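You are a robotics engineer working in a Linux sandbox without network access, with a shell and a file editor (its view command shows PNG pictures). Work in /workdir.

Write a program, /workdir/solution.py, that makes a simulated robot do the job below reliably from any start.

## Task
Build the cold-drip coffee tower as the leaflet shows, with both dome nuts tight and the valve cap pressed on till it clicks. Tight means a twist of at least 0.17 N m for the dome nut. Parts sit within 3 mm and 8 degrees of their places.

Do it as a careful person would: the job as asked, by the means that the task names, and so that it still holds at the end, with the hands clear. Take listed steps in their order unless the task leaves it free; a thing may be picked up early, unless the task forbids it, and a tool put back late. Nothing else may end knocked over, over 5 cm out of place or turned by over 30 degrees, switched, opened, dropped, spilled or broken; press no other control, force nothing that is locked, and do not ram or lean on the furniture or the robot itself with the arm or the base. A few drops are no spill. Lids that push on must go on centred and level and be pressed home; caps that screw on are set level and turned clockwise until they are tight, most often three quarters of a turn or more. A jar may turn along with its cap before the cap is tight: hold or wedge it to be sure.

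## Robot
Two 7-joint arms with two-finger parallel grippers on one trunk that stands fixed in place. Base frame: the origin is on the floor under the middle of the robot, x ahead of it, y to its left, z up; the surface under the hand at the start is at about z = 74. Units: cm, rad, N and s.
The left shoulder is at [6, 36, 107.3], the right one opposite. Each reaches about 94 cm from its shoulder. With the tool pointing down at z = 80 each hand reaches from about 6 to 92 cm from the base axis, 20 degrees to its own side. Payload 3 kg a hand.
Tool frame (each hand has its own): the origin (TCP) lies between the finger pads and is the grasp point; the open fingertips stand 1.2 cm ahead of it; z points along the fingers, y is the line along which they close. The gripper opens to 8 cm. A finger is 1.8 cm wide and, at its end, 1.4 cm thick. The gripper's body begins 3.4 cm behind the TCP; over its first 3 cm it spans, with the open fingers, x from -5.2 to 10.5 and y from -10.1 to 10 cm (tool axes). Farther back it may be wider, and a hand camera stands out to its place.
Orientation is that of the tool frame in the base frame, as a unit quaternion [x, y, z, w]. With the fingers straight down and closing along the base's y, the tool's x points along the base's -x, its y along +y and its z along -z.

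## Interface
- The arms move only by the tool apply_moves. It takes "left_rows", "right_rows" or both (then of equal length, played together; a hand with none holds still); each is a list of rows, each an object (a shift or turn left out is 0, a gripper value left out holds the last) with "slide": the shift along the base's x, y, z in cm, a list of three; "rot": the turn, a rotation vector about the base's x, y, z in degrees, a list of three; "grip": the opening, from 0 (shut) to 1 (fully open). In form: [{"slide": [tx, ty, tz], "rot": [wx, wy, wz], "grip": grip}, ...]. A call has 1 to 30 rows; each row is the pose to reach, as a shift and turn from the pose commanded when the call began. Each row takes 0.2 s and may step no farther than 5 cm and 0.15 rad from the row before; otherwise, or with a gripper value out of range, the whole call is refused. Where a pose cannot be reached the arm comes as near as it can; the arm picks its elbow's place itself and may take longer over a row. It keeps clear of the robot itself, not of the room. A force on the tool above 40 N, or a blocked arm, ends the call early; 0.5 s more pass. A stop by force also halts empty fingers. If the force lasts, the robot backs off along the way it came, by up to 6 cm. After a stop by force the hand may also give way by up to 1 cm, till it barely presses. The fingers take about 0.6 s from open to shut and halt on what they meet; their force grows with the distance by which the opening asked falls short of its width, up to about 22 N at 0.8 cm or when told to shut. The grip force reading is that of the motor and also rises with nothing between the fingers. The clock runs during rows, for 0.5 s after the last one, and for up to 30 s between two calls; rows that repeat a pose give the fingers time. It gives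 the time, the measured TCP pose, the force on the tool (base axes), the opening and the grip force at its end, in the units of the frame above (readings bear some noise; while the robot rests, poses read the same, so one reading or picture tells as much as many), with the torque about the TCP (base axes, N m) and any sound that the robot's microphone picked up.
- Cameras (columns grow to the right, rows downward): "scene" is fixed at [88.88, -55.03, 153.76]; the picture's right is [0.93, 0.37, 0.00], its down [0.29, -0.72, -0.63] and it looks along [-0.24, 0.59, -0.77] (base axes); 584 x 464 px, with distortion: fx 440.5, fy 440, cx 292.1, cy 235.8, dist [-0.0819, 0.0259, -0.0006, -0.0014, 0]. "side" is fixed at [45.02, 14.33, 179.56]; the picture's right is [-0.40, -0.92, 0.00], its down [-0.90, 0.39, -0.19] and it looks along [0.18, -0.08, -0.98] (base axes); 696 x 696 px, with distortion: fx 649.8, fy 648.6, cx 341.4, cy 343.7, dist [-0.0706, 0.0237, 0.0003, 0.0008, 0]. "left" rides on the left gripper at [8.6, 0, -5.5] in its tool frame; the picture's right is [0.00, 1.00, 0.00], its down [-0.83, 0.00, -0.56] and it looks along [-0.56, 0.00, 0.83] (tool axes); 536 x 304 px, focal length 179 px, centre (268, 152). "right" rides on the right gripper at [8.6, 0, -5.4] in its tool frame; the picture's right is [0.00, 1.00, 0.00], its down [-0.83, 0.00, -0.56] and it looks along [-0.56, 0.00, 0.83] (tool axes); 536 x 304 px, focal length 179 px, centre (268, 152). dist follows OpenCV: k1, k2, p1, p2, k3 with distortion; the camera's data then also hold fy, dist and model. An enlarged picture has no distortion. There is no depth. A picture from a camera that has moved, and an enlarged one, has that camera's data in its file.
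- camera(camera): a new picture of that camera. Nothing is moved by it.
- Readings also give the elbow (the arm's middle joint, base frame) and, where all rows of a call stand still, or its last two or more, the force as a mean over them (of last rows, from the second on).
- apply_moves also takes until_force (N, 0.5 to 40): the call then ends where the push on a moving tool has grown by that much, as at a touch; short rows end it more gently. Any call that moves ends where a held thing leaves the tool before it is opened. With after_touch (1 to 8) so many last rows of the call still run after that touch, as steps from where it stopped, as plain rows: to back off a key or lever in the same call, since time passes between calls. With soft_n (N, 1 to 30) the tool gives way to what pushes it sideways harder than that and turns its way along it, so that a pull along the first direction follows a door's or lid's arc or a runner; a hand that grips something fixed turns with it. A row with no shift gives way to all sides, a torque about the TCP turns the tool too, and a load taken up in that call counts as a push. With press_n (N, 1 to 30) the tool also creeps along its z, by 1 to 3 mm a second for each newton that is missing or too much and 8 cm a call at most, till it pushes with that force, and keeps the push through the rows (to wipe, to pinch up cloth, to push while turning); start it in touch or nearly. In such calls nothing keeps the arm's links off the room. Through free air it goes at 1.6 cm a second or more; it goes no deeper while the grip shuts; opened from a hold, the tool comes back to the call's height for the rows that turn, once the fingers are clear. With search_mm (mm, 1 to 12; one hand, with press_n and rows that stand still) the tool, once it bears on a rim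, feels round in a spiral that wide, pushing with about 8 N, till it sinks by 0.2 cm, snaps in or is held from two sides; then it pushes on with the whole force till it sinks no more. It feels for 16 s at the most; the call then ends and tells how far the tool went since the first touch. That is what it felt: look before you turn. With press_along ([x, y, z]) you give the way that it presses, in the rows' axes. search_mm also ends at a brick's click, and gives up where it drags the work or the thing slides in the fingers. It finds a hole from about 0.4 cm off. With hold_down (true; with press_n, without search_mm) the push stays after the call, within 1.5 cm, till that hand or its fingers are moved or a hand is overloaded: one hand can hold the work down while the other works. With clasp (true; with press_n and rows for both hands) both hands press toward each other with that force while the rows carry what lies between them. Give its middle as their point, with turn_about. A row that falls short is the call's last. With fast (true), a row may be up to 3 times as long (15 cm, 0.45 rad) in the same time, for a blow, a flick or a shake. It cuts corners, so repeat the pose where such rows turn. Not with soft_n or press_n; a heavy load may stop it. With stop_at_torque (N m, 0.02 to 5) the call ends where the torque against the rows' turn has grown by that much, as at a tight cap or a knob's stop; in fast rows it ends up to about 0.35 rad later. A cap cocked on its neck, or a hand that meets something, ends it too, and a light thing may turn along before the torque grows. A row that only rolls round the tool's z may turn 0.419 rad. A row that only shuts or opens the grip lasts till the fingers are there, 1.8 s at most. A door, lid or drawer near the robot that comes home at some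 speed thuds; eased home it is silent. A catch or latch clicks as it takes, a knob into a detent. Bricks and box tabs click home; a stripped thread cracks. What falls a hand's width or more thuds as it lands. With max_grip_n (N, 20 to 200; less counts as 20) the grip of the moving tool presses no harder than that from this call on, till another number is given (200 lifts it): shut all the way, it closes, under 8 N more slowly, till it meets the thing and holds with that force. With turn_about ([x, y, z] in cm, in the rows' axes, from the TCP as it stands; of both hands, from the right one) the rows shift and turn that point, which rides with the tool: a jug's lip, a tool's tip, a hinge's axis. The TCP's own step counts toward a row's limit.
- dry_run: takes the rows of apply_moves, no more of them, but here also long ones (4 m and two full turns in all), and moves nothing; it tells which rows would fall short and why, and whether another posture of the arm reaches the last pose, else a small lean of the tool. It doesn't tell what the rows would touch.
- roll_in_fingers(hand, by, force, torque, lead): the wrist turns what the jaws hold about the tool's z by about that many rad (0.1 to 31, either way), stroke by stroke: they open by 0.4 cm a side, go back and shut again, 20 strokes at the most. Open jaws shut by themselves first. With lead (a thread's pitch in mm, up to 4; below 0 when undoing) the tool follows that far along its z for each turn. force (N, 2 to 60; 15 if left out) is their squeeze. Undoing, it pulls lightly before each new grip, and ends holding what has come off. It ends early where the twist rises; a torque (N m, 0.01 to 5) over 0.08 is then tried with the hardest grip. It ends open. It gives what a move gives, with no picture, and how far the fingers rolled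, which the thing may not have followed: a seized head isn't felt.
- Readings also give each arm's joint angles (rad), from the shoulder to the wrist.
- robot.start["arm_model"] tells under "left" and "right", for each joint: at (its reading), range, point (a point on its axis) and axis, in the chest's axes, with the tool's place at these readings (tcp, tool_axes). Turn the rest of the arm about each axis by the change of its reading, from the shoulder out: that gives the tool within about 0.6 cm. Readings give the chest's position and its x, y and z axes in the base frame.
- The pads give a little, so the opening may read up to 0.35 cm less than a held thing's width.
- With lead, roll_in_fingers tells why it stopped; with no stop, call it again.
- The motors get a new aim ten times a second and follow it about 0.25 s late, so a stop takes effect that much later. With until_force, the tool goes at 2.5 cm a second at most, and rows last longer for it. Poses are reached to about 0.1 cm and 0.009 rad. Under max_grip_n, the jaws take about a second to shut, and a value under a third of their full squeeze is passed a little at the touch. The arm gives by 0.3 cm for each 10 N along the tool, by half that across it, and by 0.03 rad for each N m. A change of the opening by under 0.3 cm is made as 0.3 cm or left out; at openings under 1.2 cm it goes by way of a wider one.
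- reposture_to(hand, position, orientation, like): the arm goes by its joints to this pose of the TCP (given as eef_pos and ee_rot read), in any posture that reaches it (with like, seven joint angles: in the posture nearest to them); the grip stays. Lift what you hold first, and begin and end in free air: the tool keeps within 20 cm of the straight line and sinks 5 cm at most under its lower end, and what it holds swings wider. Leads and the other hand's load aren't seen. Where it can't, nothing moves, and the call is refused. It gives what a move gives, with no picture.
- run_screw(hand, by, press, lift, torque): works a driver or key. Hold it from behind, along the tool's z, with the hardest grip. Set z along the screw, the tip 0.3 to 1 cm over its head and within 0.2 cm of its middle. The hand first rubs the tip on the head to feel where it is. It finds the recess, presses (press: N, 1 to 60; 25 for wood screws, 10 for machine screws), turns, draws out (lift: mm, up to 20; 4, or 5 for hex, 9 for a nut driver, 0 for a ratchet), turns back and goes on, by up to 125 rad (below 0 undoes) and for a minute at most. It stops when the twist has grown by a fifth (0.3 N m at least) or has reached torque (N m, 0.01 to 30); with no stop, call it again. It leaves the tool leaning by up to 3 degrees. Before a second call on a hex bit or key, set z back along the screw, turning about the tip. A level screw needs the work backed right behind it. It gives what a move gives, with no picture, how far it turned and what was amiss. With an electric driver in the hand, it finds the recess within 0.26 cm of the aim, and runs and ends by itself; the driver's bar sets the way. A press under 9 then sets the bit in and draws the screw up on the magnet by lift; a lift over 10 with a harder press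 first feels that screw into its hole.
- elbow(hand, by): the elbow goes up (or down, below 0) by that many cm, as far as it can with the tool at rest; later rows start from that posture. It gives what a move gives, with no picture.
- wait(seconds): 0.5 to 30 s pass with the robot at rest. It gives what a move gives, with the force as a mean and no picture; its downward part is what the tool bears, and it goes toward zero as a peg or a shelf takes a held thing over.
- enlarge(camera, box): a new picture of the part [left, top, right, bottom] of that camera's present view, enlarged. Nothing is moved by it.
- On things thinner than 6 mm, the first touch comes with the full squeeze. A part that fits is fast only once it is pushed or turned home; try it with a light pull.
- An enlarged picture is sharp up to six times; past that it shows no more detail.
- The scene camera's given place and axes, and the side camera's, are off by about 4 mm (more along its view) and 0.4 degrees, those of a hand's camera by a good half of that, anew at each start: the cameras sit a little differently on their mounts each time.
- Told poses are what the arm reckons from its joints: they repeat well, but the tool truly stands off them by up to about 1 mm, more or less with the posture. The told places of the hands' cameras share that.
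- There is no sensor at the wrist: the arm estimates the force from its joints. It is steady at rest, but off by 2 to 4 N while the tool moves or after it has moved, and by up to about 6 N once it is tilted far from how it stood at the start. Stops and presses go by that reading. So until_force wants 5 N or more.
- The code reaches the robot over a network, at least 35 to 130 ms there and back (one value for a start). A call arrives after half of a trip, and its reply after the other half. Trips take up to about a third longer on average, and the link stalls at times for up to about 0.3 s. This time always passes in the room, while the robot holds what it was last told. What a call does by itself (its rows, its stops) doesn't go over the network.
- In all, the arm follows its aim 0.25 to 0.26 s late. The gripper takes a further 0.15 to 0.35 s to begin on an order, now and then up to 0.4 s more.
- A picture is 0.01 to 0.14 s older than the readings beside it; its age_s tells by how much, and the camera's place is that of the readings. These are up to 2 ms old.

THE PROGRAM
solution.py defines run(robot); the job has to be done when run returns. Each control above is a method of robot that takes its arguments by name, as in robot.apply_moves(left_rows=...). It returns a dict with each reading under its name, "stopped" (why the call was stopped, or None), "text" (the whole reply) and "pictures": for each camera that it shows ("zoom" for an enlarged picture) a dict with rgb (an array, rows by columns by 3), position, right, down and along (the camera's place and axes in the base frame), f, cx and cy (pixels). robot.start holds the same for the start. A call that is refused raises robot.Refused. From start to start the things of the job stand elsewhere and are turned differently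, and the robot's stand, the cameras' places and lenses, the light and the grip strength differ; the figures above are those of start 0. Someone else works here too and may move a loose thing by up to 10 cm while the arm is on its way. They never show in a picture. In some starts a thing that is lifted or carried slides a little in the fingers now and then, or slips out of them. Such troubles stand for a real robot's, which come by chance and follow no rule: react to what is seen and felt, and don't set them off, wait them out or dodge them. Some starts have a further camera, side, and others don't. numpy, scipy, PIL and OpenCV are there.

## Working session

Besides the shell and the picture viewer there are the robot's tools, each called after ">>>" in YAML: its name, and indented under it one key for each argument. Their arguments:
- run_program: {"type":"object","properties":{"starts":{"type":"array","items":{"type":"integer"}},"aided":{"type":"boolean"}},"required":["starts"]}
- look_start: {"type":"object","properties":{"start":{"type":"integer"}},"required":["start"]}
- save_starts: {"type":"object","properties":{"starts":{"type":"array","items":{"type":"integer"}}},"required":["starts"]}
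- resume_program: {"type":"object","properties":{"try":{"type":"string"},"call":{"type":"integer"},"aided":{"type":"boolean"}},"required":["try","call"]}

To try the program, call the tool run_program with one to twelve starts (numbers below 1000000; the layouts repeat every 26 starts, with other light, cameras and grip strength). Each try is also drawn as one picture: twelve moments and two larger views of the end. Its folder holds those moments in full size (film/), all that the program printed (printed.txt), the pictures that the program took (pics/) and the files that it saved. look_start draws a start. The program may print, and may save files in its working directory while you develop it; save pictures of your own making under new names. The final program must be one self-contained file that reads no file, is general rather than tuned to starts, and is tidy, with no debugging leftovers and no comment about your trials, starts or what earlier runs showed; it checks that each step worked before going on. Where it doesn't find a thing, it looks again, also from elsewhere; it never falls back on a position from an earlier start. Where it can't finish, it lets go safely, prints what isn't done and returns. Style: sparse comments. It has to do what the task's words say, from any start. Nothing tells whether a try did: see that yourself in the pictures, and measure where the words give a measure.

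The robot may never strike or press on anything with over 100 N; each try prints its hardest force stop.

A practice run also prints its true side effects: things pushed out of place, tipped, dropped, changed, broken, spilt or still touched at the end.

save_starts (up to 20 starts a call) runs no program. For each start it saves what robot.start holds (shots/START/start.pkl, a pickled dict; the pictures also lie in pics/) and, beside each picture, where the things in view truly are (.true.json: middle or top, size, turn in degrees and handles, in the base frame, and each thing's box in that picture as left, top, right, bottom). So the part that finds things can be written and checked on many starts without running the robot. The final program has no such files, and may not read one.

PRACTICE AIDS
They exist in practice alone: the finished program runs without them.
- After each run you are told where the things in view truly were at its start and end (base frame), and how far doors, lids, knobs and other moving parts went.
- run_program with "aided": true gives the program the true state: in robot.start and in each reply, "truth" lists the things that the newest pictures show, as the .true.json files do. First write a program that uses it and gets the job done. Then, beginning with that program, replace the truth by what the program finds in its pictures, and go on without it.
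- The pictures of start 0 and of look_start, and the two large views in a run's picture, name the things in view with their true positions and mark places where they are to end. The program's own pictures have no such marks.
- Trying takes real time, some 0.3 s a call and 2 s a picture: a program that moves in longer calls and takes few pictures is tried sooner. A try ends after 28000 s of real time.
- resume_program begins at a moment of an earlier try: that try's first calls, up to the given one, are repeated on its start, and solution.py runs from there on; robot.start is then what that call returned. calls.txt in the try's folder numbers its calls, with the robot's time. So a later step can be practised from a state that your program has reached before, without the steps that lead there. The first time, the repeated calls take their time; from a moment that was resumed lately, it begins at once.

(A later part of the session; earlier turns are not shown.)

>>> run_program:
  starts: [54,56,57,59,61,62,65,67,70]
  aided: true

```text
start 54: the program ran to its end; ended at 1276 s after 834 calls; force stops 0; side effects: none; picture: runs/025_start54/film.png
truly, at the start (base frame, cm): tower base middle [68.0, -3.4, 76.1], turned 8.0 degrees; lower post middle [74.7, -19.5, 81.8], turned -97.0 degrees; upper post middle [73.5, -28.6, 81.1], turned -97.0 degrees; tower shelf middle [48.9, -28.2, 76.0], turned -76.0 degrees; lower post middle [74.1, -24.1, 81.8], turned -97.0 degrees; upper post middle [72.9, -33.2, 81.1], turned -97.0 degrees; tower shelf middle [59.5, -27.3, 76.0], turned -82.0 degrees; coffee flask middle [59.0, 21.9, 77.9], turned -152.0 degrees; flask funnel middle [56.7, 9.0, 74.8], turned -153.0 degrees; brew glass middle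 [71.0, 36.0, 78.2], turned -16.0 degrees; water tank middle [44.1, 16.3, 78.8], turned 52.0 degrees; filter disc middle [42.5, -13.3, 76.2], turned -153.0 degrees; drip sieve middle [49.9, 26.3, 74.7], turned 80.0 degrees; valve needle middle [72.3, -37.8, 79.8], turned -97.0 degrees; tank lid middle [46.2, 0.4, 74.8], turned -66.0 degrees; dome nut middle [53.4, -13.0, 74.9], turned 112.0 degrees
truly, at the end (base frame, cm): tower base middle [68.0, -3.4, 76.1], turned 8.0 degrees; lower post middle [74.7, -2.5, 83.6], turned -173.0 degrees; upper post middle [61.3, -4.2, 95.1], turned -83.0 degrees; tower shelf middle [68.0, -3.4, 99.6], turned 7.0 degrees; lower post middle [61.2, -4.3, 83.6], turned 7.0 degrees; upper post middle [74.7, -2.5, 95.1], turned 6.0 degrees; tower shelf middle [68.0, -3.4, 88.4], turned 8.0 degrees; coffee flask middle [67.9, -3.4, 80.2], turned -175.0 degrees; flask funnel middle [67.9, -3.4, 84.1], turned -160.0 degrees; brew glass middle [68.0, -3.5, 90.6], turned -54.0 degrees; water tank middle [68.0, -3.5, 102.4], turned 15.0 degrees; filter disc middle [68.0, -3.4, 91.7], turned -130.0 degrees; drip sieve middle [68.0, -3.5, 94.9], turned 72.0 degrees; valve needle middle [68.0, -3.4, 104.2], turned -67.0 degrees; tank lid middle [68.0, -3.5, 107.3], turned -89.0 degrees; dome nut middle [74.7, -2.5, 101.1], turned 85.0 degrees
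                                                                                                                                                                                                                                                                                                                                                                                                                                                                                                                                                                                                                                                                                                                                                                                                                                                                                                                                                                                                                                                                                                                                                                                                                                                                                                                                                                                                                                                                                                                                                                                                                                                                                                                                                                                                                                                                                                                                                                                                                                                                                                                                                                                                                                                                                                                                                                                                                                                                                                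                                                                
[834 1276s] END tower 17 real 1378

start 56: the program ran to its end; ended at 1623 s after 1075 calls; force stops 0; side effects: none; picture: runs/025_start56/film.png
truly, at the start (base frame, cm): tower base middle [63.6, -1.6, 76.1], turned -90.0 degrees; lower post middle [72.6, -15.9, 81.8], turned -83.0 degrees; upper post middle [73.8, -25.0, 81.1], turned -83.0 degrees; tower shelf middle [52.6, -23.5, 76.0], turned -95.0 degrees; lower post middle [73.2, -20.5, 81.8], turned -83.0 degrees; upper post middle [74.4, -29.6, 81.1], turned -83.0 degrees; tower shelf middle [61.6, -24.3, 76.0], turned -95.0 degrees; coffee flask middle [42.1, 14.0, 77.9], turned -53.0 degrees; flask funnel middle [60.8, 29.9, 74.8], turned 71.0 degrees; brew glass middle [79.9, 28.1, 78.2], turned -130.0 degrees; water tank middle [74.5, 2.0, 78.8], turned -141.0 degrees; filter disc middle [50.2, -3.4, 76.2], turned -53.0 degrees; drip sieve middle [52.3, 25.5, 74.7], turned 169.0 degrees; valve needle middle [75.0, -34.3, 79.8], turned -83.0 degrees; tank lid middle [51.9, 7.5, 74.8], turned 29.0 degrees; dome nut middle [44.6, -20.7, 74.9], turned -128.0 degrees
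truly, at the end (base frame, cm): tower base middle [63.6, -1.6, 76.1], turned -90.0 degrees; lower post middle [63.6, -8.4, 83.6], turned -91.0 degrees; upper post middle [63.6, -8.4, 95.1], turned -90.0 degrees; tower shelf middle [63.6, -1.6, 88.4], turned -90.0 degrees; lower post middle [63.6, 5.2, 83.6], turned 0.0 degrees; upper post middle [63.6, 5.2, 95.1], turned 0.0 degrees; tower shelf middle [63.6, -1.6, 99.6], turned -90.0 degrees; coffee flask middle [63.5, -1.6, 80.2], turned -83.0 degrees; flask funnel middle [63.5, -1.7, 84.1], turned 41.0 degrees; brew glass middle [63.7, -1.6, 90.6], turned 131.0 degrees; water tank middle [63.6, -1.6, 102.4], turned -157.0 degrees; filter disc middle [63.6, -1.5, 91.7], turned -49.0 degrees; drip sieve middle [63.7, -1.5, 94.9], turned 141.0 degrees; valve needle middle [63.6, -1.7, 104.2], turned -44.0 degrees; tank lid middle [63.6, -1.7, 107.3], turned 7.0 degrees; dome nut middle [63.6, 5.2, 101.1], turned -150.0 degrees
                                                                                                                                                                                                                                                                                                                                                                                                                                                                                                                                                                                                                                                                                                                                                                                                                                                                                                                                                                                                                                                                                                                                                                                                                                                                                                                                                                                                                                                            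                                                                                                                                                                                                                                                                                                                                                                                                                                                                                                                                                                                                                                                                                                                                                                                                                                                                                                                                                                                                                                                                                                   
[1075 1623s] END tower 17 real 1689

start 57: the program ran to its end; ended at 1477 s after 1046 calls; force stops 0; side effects: none; picture: runs/025_start57/film.png
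truly, at the start (base frame, cm): tower base middle [64.6, -0.7, 76.1], turned -92.0 degrees; lower post middle [74.4, -19.7, 81.8], turned -88.0 degrees; upper post middle [74.7, -28.9, 81.1], turned -88.0 degrees; tower shelf middle [48.2, -36.7, 75.6], turned -98.0 degrees; lower post middle [74.5, -24.3, 81.8], turned -88.0 degrees; upper post middle [74.9, -33.5, 81.1], turned -88.0 degrees; tower shelf middle [56.4, -29.6, 76.0], turned -95.0 degrees; coffee flask middle [47.9, 0.5, 77.9], turned 47.0 degrees; flask funnel middle [61.4, 35.1, 74.8], turned -74.0 degrees; brew glass middle [56.9, 24.9, 78.2], turned -18.0 degrees; water tank middle [77.8, -2.0, 78.8], turned -124.0 degrees; filter disc middle [49.5, -10.6, 76.2], turned -177.0 degrees; drip sieve middle [50.3, 11.7, 74.7], turned -8.0 degrees; valve needle middle [75.0, -38.2, 79.8], turned -88.0 degrees; tank lid middle [48.4, 20.2, 74.8], turned -77.0 degrees; dome nut middle [55.5, -6.7, 74.9], turned 57.0 degrees
truly, at the end (base frame, cm): tower base middle [64.6, -0.7, 76.1], turned -92.0 degrees; lower post middle [64.4, -7.4, 83.6], turned -93.0 degrees; upper post middle [64.4, -7.4, 95.1], turned -93.0 degrees; tower shelf middle [64.7, -0.7, 99.6], turned -93.0 degrees; lower post middle [64.9, 6.1, 83.6], turned -2.0 degrees; upper post middle [65.0, 6.1, 95.1], turned -2.0 degrees; tower shelf middle [64.7, -0.6, 88.4], turned -92.0 degrees; coffee flask middle [64.6, -0.6, 80.2], turned 60.0 degrees; flask funnel middle [64.5, -0.6, 84.1], turned -107.0 degrees; brew glass middle [64.7, -0.7, 90.6], turned -35.0 degrees; water tank middle [64.7, -0.7, 102.4], turned -98.0 degrees; filter disc middle [64.7, -0.7, 91.7], turned -177.0 degrees; drip sieve middle [64.6, -0.7, 94.9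], turned -25.0 degrees; valve needle middle [64.7, -0.8, 104.2], turned -69.0 degrees; tank lid middle [64.7, -0.8, 107.3], turned -98.0 degrees; dome nut middle [65.0, 6.1, 101.1], turned 54.0 degrees
                                                                                                                                                                                                                                                                                                                                                                                                                                                                                                                                                                                                                                                                                                                                                                                                                                                                                                                                                                                                                                                                                                                                                                                                                                                                                                                                                                                                                                                                                                                                                                                                                                                                                                                                                                                                                                                                                                                                                                                                                                                                                                                                                                                                                                                                                     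                                                                                                                                                                                                                                                                          
[1046 1477s] END tower 17 real 1648

start 59: the program ran to its end; ended at 1545 s after 1011 calls; force stops 0; side effects: none; picture: runs/025_start59/film.png
truly, at the start (base frame, cm): tower base middle [72.8, -4.4, 76.1], turned -88.0 degrees; lower post middle [82.4, -23.2, 81.8], turned -87.0 degrees; upper post middle [82.9, -32.4, 81.1], turned -87.0 degrees; tower shelf middle [59.4, -47.3, 74.6], turned 85.0 degrees; lower post middle [82.6, -27.8, 81.8], turned -87.0 degrees; upper post middle [83.1, -37.0, 81.1], turned -87.0 degrees; tower shelf middle [68.0, -30.7, 75.8], turned -88.0 degrees; coffee flask middle [68.6, 28.4, 77.9], turned -60.0 degrees; flask funnel middle [65.6, 16.7, 74.8], turned -2.0 degrees; brew glass middle [55.2, 26.6, 78.2], turned 172.0 degrees; water tank middle [86.3, -1.0, 78.8], turned -151.0 degrees; filter disc middle [60.7, -12.4, 76.2], turned 98.0 degrees; drip sieve middle [48.7, 17.1, 74.7], turned -54.0 degrees; valve needle middle [83.4, -41.7, 79.8], turned -87.0 degrees; tank lid middle [58.7, 8.2, 74.8], turned 90.0 degrees; dome nut middle [60.6, -0.1, 74.9], turned 49.0 degrees
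truly, at the end (base frame, cm): tower base middle [72.8, -4.4, 76.1], turned -88.0 degrees; lower post middle [73.0, -11.2, 83.6], turned -88.0 degrees; upper post middle [72.5, 2.3, 95.1], turned 2.0 degrees; tower shelf middle [72.8, -4.5, 99.6], turned 92.0 degrees; lower post middle [72.5, 2.3, 83.6], turned 1.0 degrees; upper post middle [72.9, -11.2, 95.1], turned 2.0 degrees; tower shelf middle [72.8, -4.4, 88.4], turned -88.0 degrees; coffee flask middle [72.8, -4.5, 80.2], turned -89.0 degrees; flask funnel middle [72.8, -4.6, 84.1], turned -16.0 degrees; brew glass middle [72.8, -4.4, 90.6], turned 145.0 degrees; water tank middle [72.7, -4.4, 102.4], turned -149.0 degrees; filter disc middle [72.7, -4.4, 91.7], turned 100.0 degrees; drip sieve middle [72.7, -4.4, 94.9], turned -81.0 degrees; valve needle middle [72.7, -4.4, 104.2], turned -58.0 degrees; tank lid middle [72.7, -4.4, 107.3], turned 78.0 degrees; dome nut middle [72.9, -11.2, 101.1], turned 7.0 degrees
                                                                                                                                                                                                                                                                                                                                                                                                                                                                                                                                                                                                                                                                                                                                                                                                                                                                                                                                                                                                                                                                                                                                                                                                                                                                                                                                                                                                                                                            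                                                                                                                                                                                                                                                                                                                                                                                                                                                                                                                                                                                                                                                                                                                                                                                                                                                                                                                                                                                                                                                                                                   
[1011 1545s] END tower 17 real 1784

start 61: the program ran to its end; ended at 1491 s after 961 calls; force stops 0; side effects: none; picture: runs/025_start61/film.png
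truly, at the start (base frame, cm): tower base middle [62.5, 2.0, 76.1], turned 85.0 degrees; lower post middle [74.7, -17.3, 81.8], turned -99.0 degrees; upper post middle [73.3, -26.4, 81.1], turned -99.0 degrees; tower shelf middle [50.7, -26.1, 76.0], turned -92.0 degrees; lower post middle [74.0, -21.8, 81.8], turned -99.0 degrees; upper post middle [72.6, -30.9, 81.1], turned -99.0 degrees; tower shelf middle [59.7, -26.5, 76.0], turned -92.0 degrees; coffee flask middle [58.7, 22.1, 77.9], turned -144.0 degrees; flask funnel middle [51.0, -1.5, 74.8], turned -169.0 degrees; brew glass middle [87.6, 20.5, 78.2], turned 27.0 degrees; water tank middle [75.6, -6.1, 78.8], turned 45.0 degrees; filter disc middle [50.2, 27.4, 76.2], turned -166.0 degrees; drip sieve middle [45.4, 9.3, 74.7], turned 47.0 degrees; valve needle middle [71.9, -35.6, 79.8], turned -99.0 degrees; tank lid middle [43.5, 18.5, 74.8], turned 67.0 degrees; dome nut middle [58.2, -13.1, 74.9], turned -117.0 degrees
truly, at the end (base frame, cm): tower base middle [62.5, 2.0, 76.1], turned 85.0 degrees; lower post middle [63.1, 8.8, 83.6], turned -5.0 degrees; upper post middle [61.9, -4.8, 95.1], turned -96.0 degrees; tower shelf middle [62.5, 2.0, 99.6], turned -95.0 degrees; lower post middle [61.9, -4.8, 83.6], turned -6.0 degrees; upper post middle [63.1, 8.7, 95.1], turned -5.0 degrees; tower shelf middle [62.5, 2.0, 88.4], turned -95.0 degrees; coffee flask middle [62.5, 2.1, 80.2], turned -163.0 degrees; flask funnel middle [62.6, 2.1, 84.1], turned -159.0 degrees; brew glass middle [62.5, 2.1, 90.6], turned 22.0 degrees; water tank middle [62.5, 1.9, 102.4], turned 70.0 degrees; filter disc middle [62.5, 2.0, 91.7], turned 177.0 degrees; drip sieve middle [62.5, 2.1, 94.9], turned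 27.0 degrees; valve needle middle [62.5, 1.9, 104.2], turned -65.0 degrees; tank lid middle [62.5, 1.9, 107.3], turned 77.0 degrees; dome nut middle [61.9, -4.8, 101.1], turned 158.0 degrees
                                                                                                                                                                                                                                                                                                                                                                                                                                                                                                                                                                                                                                                                                                                                                                                                                                                                                                                                                                                                                                                                                                                                                                                                                                                                                                                                                                                                                                                                                                                                                                                                                                                                                                                                                                                                                                                                                                                                                                                                                                                                                                                                                                                                                                                                                                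                                                                                                                                                                                                                                                                
[961 1491s] END tower 17 real 1582

start 62: the program ran to its end; ended at 1283 s after 819 calls; force stops 0; side effects: none; picture: runs/025_start62/film.png
truly, at the start (base frame, cm): tower base middle [63.4, -3.1, 76.1], turned 22.0 degrees; lower post middle [75.4, -18.8, 81.8], turned -90.0 degrees; upper post middle [75.4, -28.0, 81.1], turned -90.0 degrees; tower shelf middle [53.7, -47.3, 74.6], turned -8.0 degrees; lower post middle [75.4, -23.4, 81.8], turned -90.0 degrees; upper post middle [75.4, -32.6, 81.1], turned -90.0 degrees; tower shelf middle [65.4, -30.7, 76.0], turned -90.0 degrees; coffee flask middle [67.0, 26.6, 77.9], turned -17.0 degrees; flask funnel middle [54.8, 25.3, 74.8], turned 146.0 degrees; brew glass middle [81.2, 27.6, 76.6], turned -1.0 degrees; water tank middle [81.5, 7.2, 79.6], turned -87.0 degrees; filter disc middle [54.9, -20.8, 76.2], turned -173.0 degrees; drip sieve middle [47.6, -13.1, 74.7], turned -17.0 degrees; valve needle middle [75.4, -37.3, 79.8], turned -90.0 degrees; tank lid middle [56.0, 15.3, 74.8], turned 128.0 degrees; dome nut middle [48.1, 3.7, 74.9], turned -78.0 degrees
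truly, at the end (base frame, cm): tower base middle [63.4, -3.1, 76.1], turned 22.0 degrees; lower post middle [69.7, -0.6, 83.6], turned -158.0 degrees; upper post middle [57.1, -5.5, 95.1], turned -69.0 degrees; tower shelf middle [63.4, -3.1, 99.6], turned 21.0 degrees; lower post middle [57.1, -5.6, 83.6], turned 22.0 degrees; upper post middle [69.7, -0.6, 95.1], turned 21.0 degrees; tower shelf middle [63.5, -3.1, 88.4], turned -158.0 degrees; coffee flask middle [63.5, -3.1, 80.2], turned -40.0 degrees; flask funnel middle [63.5, -3.2, 84.1], turned 123.0 degrees; brew glass middle [63.5, -3.1, 90.6], turned -16.0 degrees; water tank middle [63.4, -3.1, 102.4], turned -65.0 degrees; filter disc middle [63.6, -3.1, 91.7], turned -167.0 degrees; drip sieve middle [63.5, -3.1, 94.9], turned -26.0 degrees; valve needle middle [63.4, -3.1, 104.2], turned -53.0 degrees; tank lid middle [63.3, -3.1, 107.3], turned 119.0 degrees; dome nut middle [57.1, -5.5, 101.1], turned -91.0 degrees
                                                                                                                                                                                                                                                                                                                                                                                                                                                                                                                                                                                                                                                                                                                                                                                                                                                                                                                                                                                                                                                                                                                                                                                                                                                                                                                                                                                                                                                     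                                                                                                                                                                                                                                                                                                                                                                                                                                                                                                                                                                                                                                                                                                                                                                                                                                                                                                                                                                                                                                                                                                           
[819 1283s] END tower 17 real 1507

start 65: the program ran to its end; ended at 1543 s after 1176 calls; force stops 0; side effects: none; picture: runs/025_start65/film.png
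truly, at the start (base frame, cm): tower base middle [60.5, -15.1, 76.1], turned -90.0 degrees; lower post middle [78.6, -26.7, 81.8], turned -95.0 degrees; upper post middle [77.8, -35.9, 81.1], turned -95.0 degrees; tower shelf middle [56.1, -42.0, 75.8], turned -94.0 degrees; lower post middle [78.2, -31.3, 81.8], turned -95.0 degrees; upper post middle [77.3, -40.4, 81.1], turned -95.0 degrees; tower shelf middle [65.5, -36.6, 76.0], turned -93.0 degrees; coffee flask middle [48.0, 7.6, 77.9], turned -73.0 degrees; flask funnel middle [51.8, 16.5, 74.8], turned 58.0 degrees; brew glass middle [59.4, 2.9, 78.2], turned -148.0 degrees; water tank middle [80.9, -2.8, 78.8], turned -179.0 degrees; filter disc middle [46.2, -34.1, 76.2], turned 133.0 degrees; drip sieve middle [80.2, -15.1, 74.7], turned 13.0 degrees; valve needle middle [76.9, -45.1, 79.8], turned -95.0 degrees; tank lid middle [65.9, 19.9, 74.8], turned 15.0 degrees; dome nut middle [47.7, -47.8, 74.9], turned -67.0 degrees
truly, at the end (base frame, cm): tower base middle [60.5, -15.1, 76.1], turned -90.0 degrees; lower post middle [60.5, -21.9, 83.7], turned -89.0 degrees; upper post middle [60.9, -20.3, 95.2], turned -90.0 degrees; tower shelf middle [60.4, -14.9, 99.8], turned -90.0 degrees; lower post middle [60.5, -8.3, 83.6], turned 1.0 degrees; upper post middle [60.4, -8.1, 95.1], turned 1.0 degrees; tower shelf middle [60.5, -15.1, 88.4], turned -90.0 degrees; coffee flask middle [60.6, -15.0, 80.2], turned -102.0 degrees; flask funnel middle [60.6, -15.0, 84.1], turned 27.0 degrees; brew glass middle [60.5, -15.0, 90.6], turned 151.0 degrees; water tank middle [80.9, -2.8, 78.8], turned -179.0 degrees; filter disc middle [60.5, -15.0, 91.7], turned 164.0 degrees; drip sieve middle [60.5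, -15.1, 94.9], turned 15.0 degrees; valve needle middle [76.9, -45.1, 79.8], turned -95.0 degrees; tank lid middle [65.9, 19.9, 74.8], turned 15.0 degrees; dome nut middle [60.4, -8.0, 101.1], turned -24.0 degrees
                                                                                                                                                                                                                                                                                                                                                                                                                                                                                                                                                                                                                                                                                                                                                                                                                                                                                                                                                                                                                                                                                                                                                                                                                                                                                                                                                                                                                                                                                                                                                                                                                                                                                                                                                                                                                                                                                                                                                                                                                                                                                                                                                                                                                                                                         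                                                                                                                                                                                                                                                                                      
[1176 1543s] END tower 12 real 1452

start 67: the program ran to its end; ended at 1632 s after 1069 calls; force stops 0; side effects: none; picture: runs/025_start67/film.png
truly, at the start (base frame, cm): tower base middle [47.1, -3.7, 76.1], turned -77.0 degrees; lower post middle [74.3, -25.9, 81.8], turned -88.0 degrees; upper post middle [74.6, -35.1, 81.1], turned -88.0 degrees; tower shelf middle [48.1, -49.5, 74.6], turned 27.0 degrees; lower post middle [74.5, -30.5, 81.8], turned -88.0 degrees; upper post middle [74.7, -39.7, 81.1], turned -88.0 degrees; tower shelf middle [57.6, -32.4, 75.9], turned -5.0 degrees; coffee flask middle [60.1, 12.4, 77.9], turned 19.0 degrees; flask funnel middle [59.5, 21.2, 74.8], turned -141.0 degrees; brew glass middle [73.4, 26.2, 78.2], turned 103.0 degrees; water tank middle [65.6, -6.4, 78.8], turned -130.0 degrees; filter disc middle [60.9, -18.3, 76.2], turned -158.0 degrees; drip sieve middle [77.5, -12.8, 74.7], turned 128.0 degrees; valve needle middle [74.9, -44.4, 79.8], turned -88.0 degrees; tank lid middle [49.5, 23.0, 74.8], turned 148.0 degrees; dome nut middle [50.3, -18.4, 74.9], turned -68.0 degrees
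truly, at the end (base frame, cm): tower base middle [47.1, -3.7, 76.1], turned -77.0 degrees; lower post middle [48.7, -10.3, 83.6], turned -77.0 degrees; upper post middle [48.7, -10.3, 95.1], turned -77.0 degrees; tower shelf middle [47.1, -3.7, 88.4], turned 103.0 degrees; lower post middle [45.5, 2.9, 83.6], turned 13.0 degrees; upper post middle [45.6, 2.9, 95.1], turned 13.0 degrees; tower shelf middle [47.1, -3.7, 99.6], turned -77.0 degrees; coffee flask middle [47.0, -3.6, 80.2], turned 17.0 degrees; flask funnel middle [47.0, -3.7, 84.1], turned -172.0 degrees; brew glass middle [47.1, -3.7, 90.6], turned 57.0 degrees; water tank middle [47.1, -3.8, 102.4], turned -132.0 degrees; filter disc middle [47.1, -3.8, 91.7], turned -146.0 degrees; drip sieve middle [47.2, -3.7, 94.9], turned 142.0 degrees; valve needle middle [47.2, -3.8, 104.2], turned 91.0 degrees; tank lid middle [47.2, -3.7, 107.3], turned 146.0 degrees; dome nut middle [48.7, -10.3, 101.1], turned -124.0 degrees
                                                                                                                                                                                                                                                                                                                                                                                                                                                                                                                                                                                                                                                                                                                                                                                                                                                                                                                                                                                                                                                                                                                                                                                                                                                                                                                                                                                                                                                    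                                                                                                                                                                                                                                                                                                                                                                                                                                                                                                                                                                                                                                                                                                                                                                                                                                                                                                                                                                                                                                                                                                           
[1069 1632s] END tower 17 real 1635

start 70: the program ran to its end; ended at 1416 s after 963 calls; force stops 0; side effects: none; picture: runs/025_start70/film.png
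truly, at the start (base frame, cm): tower base middle [68.7, -8.7, 76.1], turned -89.0 degrees; lower post middle [80.7, -23.1, 81.8], turned -87.0 degrees; upper post middle [81.2, -32.3, 81.1], turned -87.0 degrees; tower shelf middle [53.1, -18.7, 74.6], turned -11.0 degrees; lower post middle [81.0, -27.7, 81.8], turned -87.0 degrees; upper post middle [81.5, -36.9, 81.1], turned -87.0 degrees; tower shelf middle [65.5, -34.9, 76.0], turned -87.0 degrees; coffee flask middle [53.5, 15.4, 77.9], turned -12.0 degrees; flask funnel middle [58.6, 27.8, 74.8], turned 172.0 degrees; brew glass middle [80.7, 8.2, 76.9], turned -5.0 degrees; water tank middle [89.9, 24.5, 78.8], turned -36.0 degrees; filter disc middle [48.0, -1.5, 76.2], turned 48.0 degrees; drip sieve middle [82.7, -10.7, 74.7], turned -46.0 degrees; valve needle middle [81.7, -41.6, 79.8], turned -87.0 degrees; tank lid middle [57.3, -4.8, 74.8], turned -104.0 degrees; dome nut middle [52.8, 5.9, 74.9], turned 34.0 degrees
truly, at the end (base frame, cm): tower base middle [68.7, -8.7, 76.1], turned -89.0 degrees; lower post middle [68.8, -15.5, 83.6], turned -90.0 degrees; upper post middle [68.8, -15.5, 95.1], turned -90.0 degrees; tower shelf middle [68.8, -8.8, 99.6], turned -90.0 degrees; lower post middle [68.7, -1.9, 83.6], turned 1.0 degrees; upper post middle [68.7, -1.9, 95.1], turned 1.0 degrees; tower shelf middle [68.8, -8.7, 88.4], turned -90.0 degrees; coffee flask middle [68.8, -8.6, 80.2], turned -42.0 degrees; flask funnel middle [68.8, -8.7, 84.1], turned 144.0 degrees; brew glass middle [68.8, -8.7, 90.6], turned 11.0 degrees; water tank middle [68.7, -8.7, 102.4], turned -50.0 degrees; filter disc middle [68.9, -8.7, 91.7], turned 17.0 degrees; drip sieve middle [68.8, -8.6, 94.9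], turned -46.0 degrees; valve needle middle [68.8, -8.7, 104.2], turned -59.0 degrees; tank lid middle [68.7, -8.7, 107.3], turned -96.0 degrees; dome nut middle [68.8, -15.5, 101.1], turned -20.0 degrees
                                                                                                                                                                                                                                                                                                                                                                                                                                                                                                                                                                                                                                                                                                                                                                                                                                                                                                                                                                                                                                                                                                                                                                                                                                                                                                                                                                                                                                                                                                                                                                                                                                                                                                                                                                                                                                                                                                                                                                                                                                                                                                                                                                                                                                                                                  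                                                                                                                                                                                                                                                                              
[963 1416s] END tower 17 real 1486
```

```bash
cd /workdir && wc -l dev/p[0-9]_*.py && ls runs | tail -20
```

```text
   149 dev/p1_geom.py
   157 dev/p2_parts.py
   229 dev/p3_view.py
   297 dev/p4_find.py
   214 dev/p5_arm.py
   167 dev/p6_plan.py
   118 dev/p7_rig.py
   196 dev/p8_world.py
   474 dev/p9_build.py
  2001 total
023_start4
023_start5
023_start7
024_start53
024_start55
024_start58
024_start60
024_start63
024_start66
024_start68
024_start71
025_start54
025_start56
025_start57
025_start59
025_start61
025_start62
025_start65
025_start67
025_start70
```

```bash
cd /workdir && cat dev/tl.sh dev/seg.sh; sh dev/tl.sh 025_start65 | cut -c1-220 | head -120
```

```text
# timeline of troubles: tl.sh RUN [width]
grep -E 'DROP|TROUBLE|BUG|Error' runs/$1/printed.txt | grep -v 'injected slip' | sed -E "s/',\) .*//; s/ [0-9]+s\]/]/; s/TROUBLE \('/ ! /; s/DROP ([a-z ]+) \[.*\] \[(.*)\]/DROP \1/; s/is found to bring the//; s/ to its place//" | cut -c1-${2:-70} | tr '\n' ' '; echo
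# seg.sh RUN FROM TO [width]
awk -v a=$2 -v b=$3 '{ if (match($0,/^\[[0-9]+/)) n=substr($0,2,RLENGTH-1)+0; if (n>=a && n<=b) print }' runs/$1/printed.txt | grep -v -E 'recheck|search rest|^Trouble|^ *$|track_base' | sed -E 's/ [0-9]+s\]/]/; s/ +/ /g; s/\[ /[/g; s/, /,/g' | cut -c1-${4:-170}
[677]  ! stopped in row 14 (left hand): the held thing left the tool;  [798]  ! there is no room to turn the nut [892]  ! the post is not in the fingers [989]  ! the post is not in the fingers [1080]  ! stopped in row 5 
```

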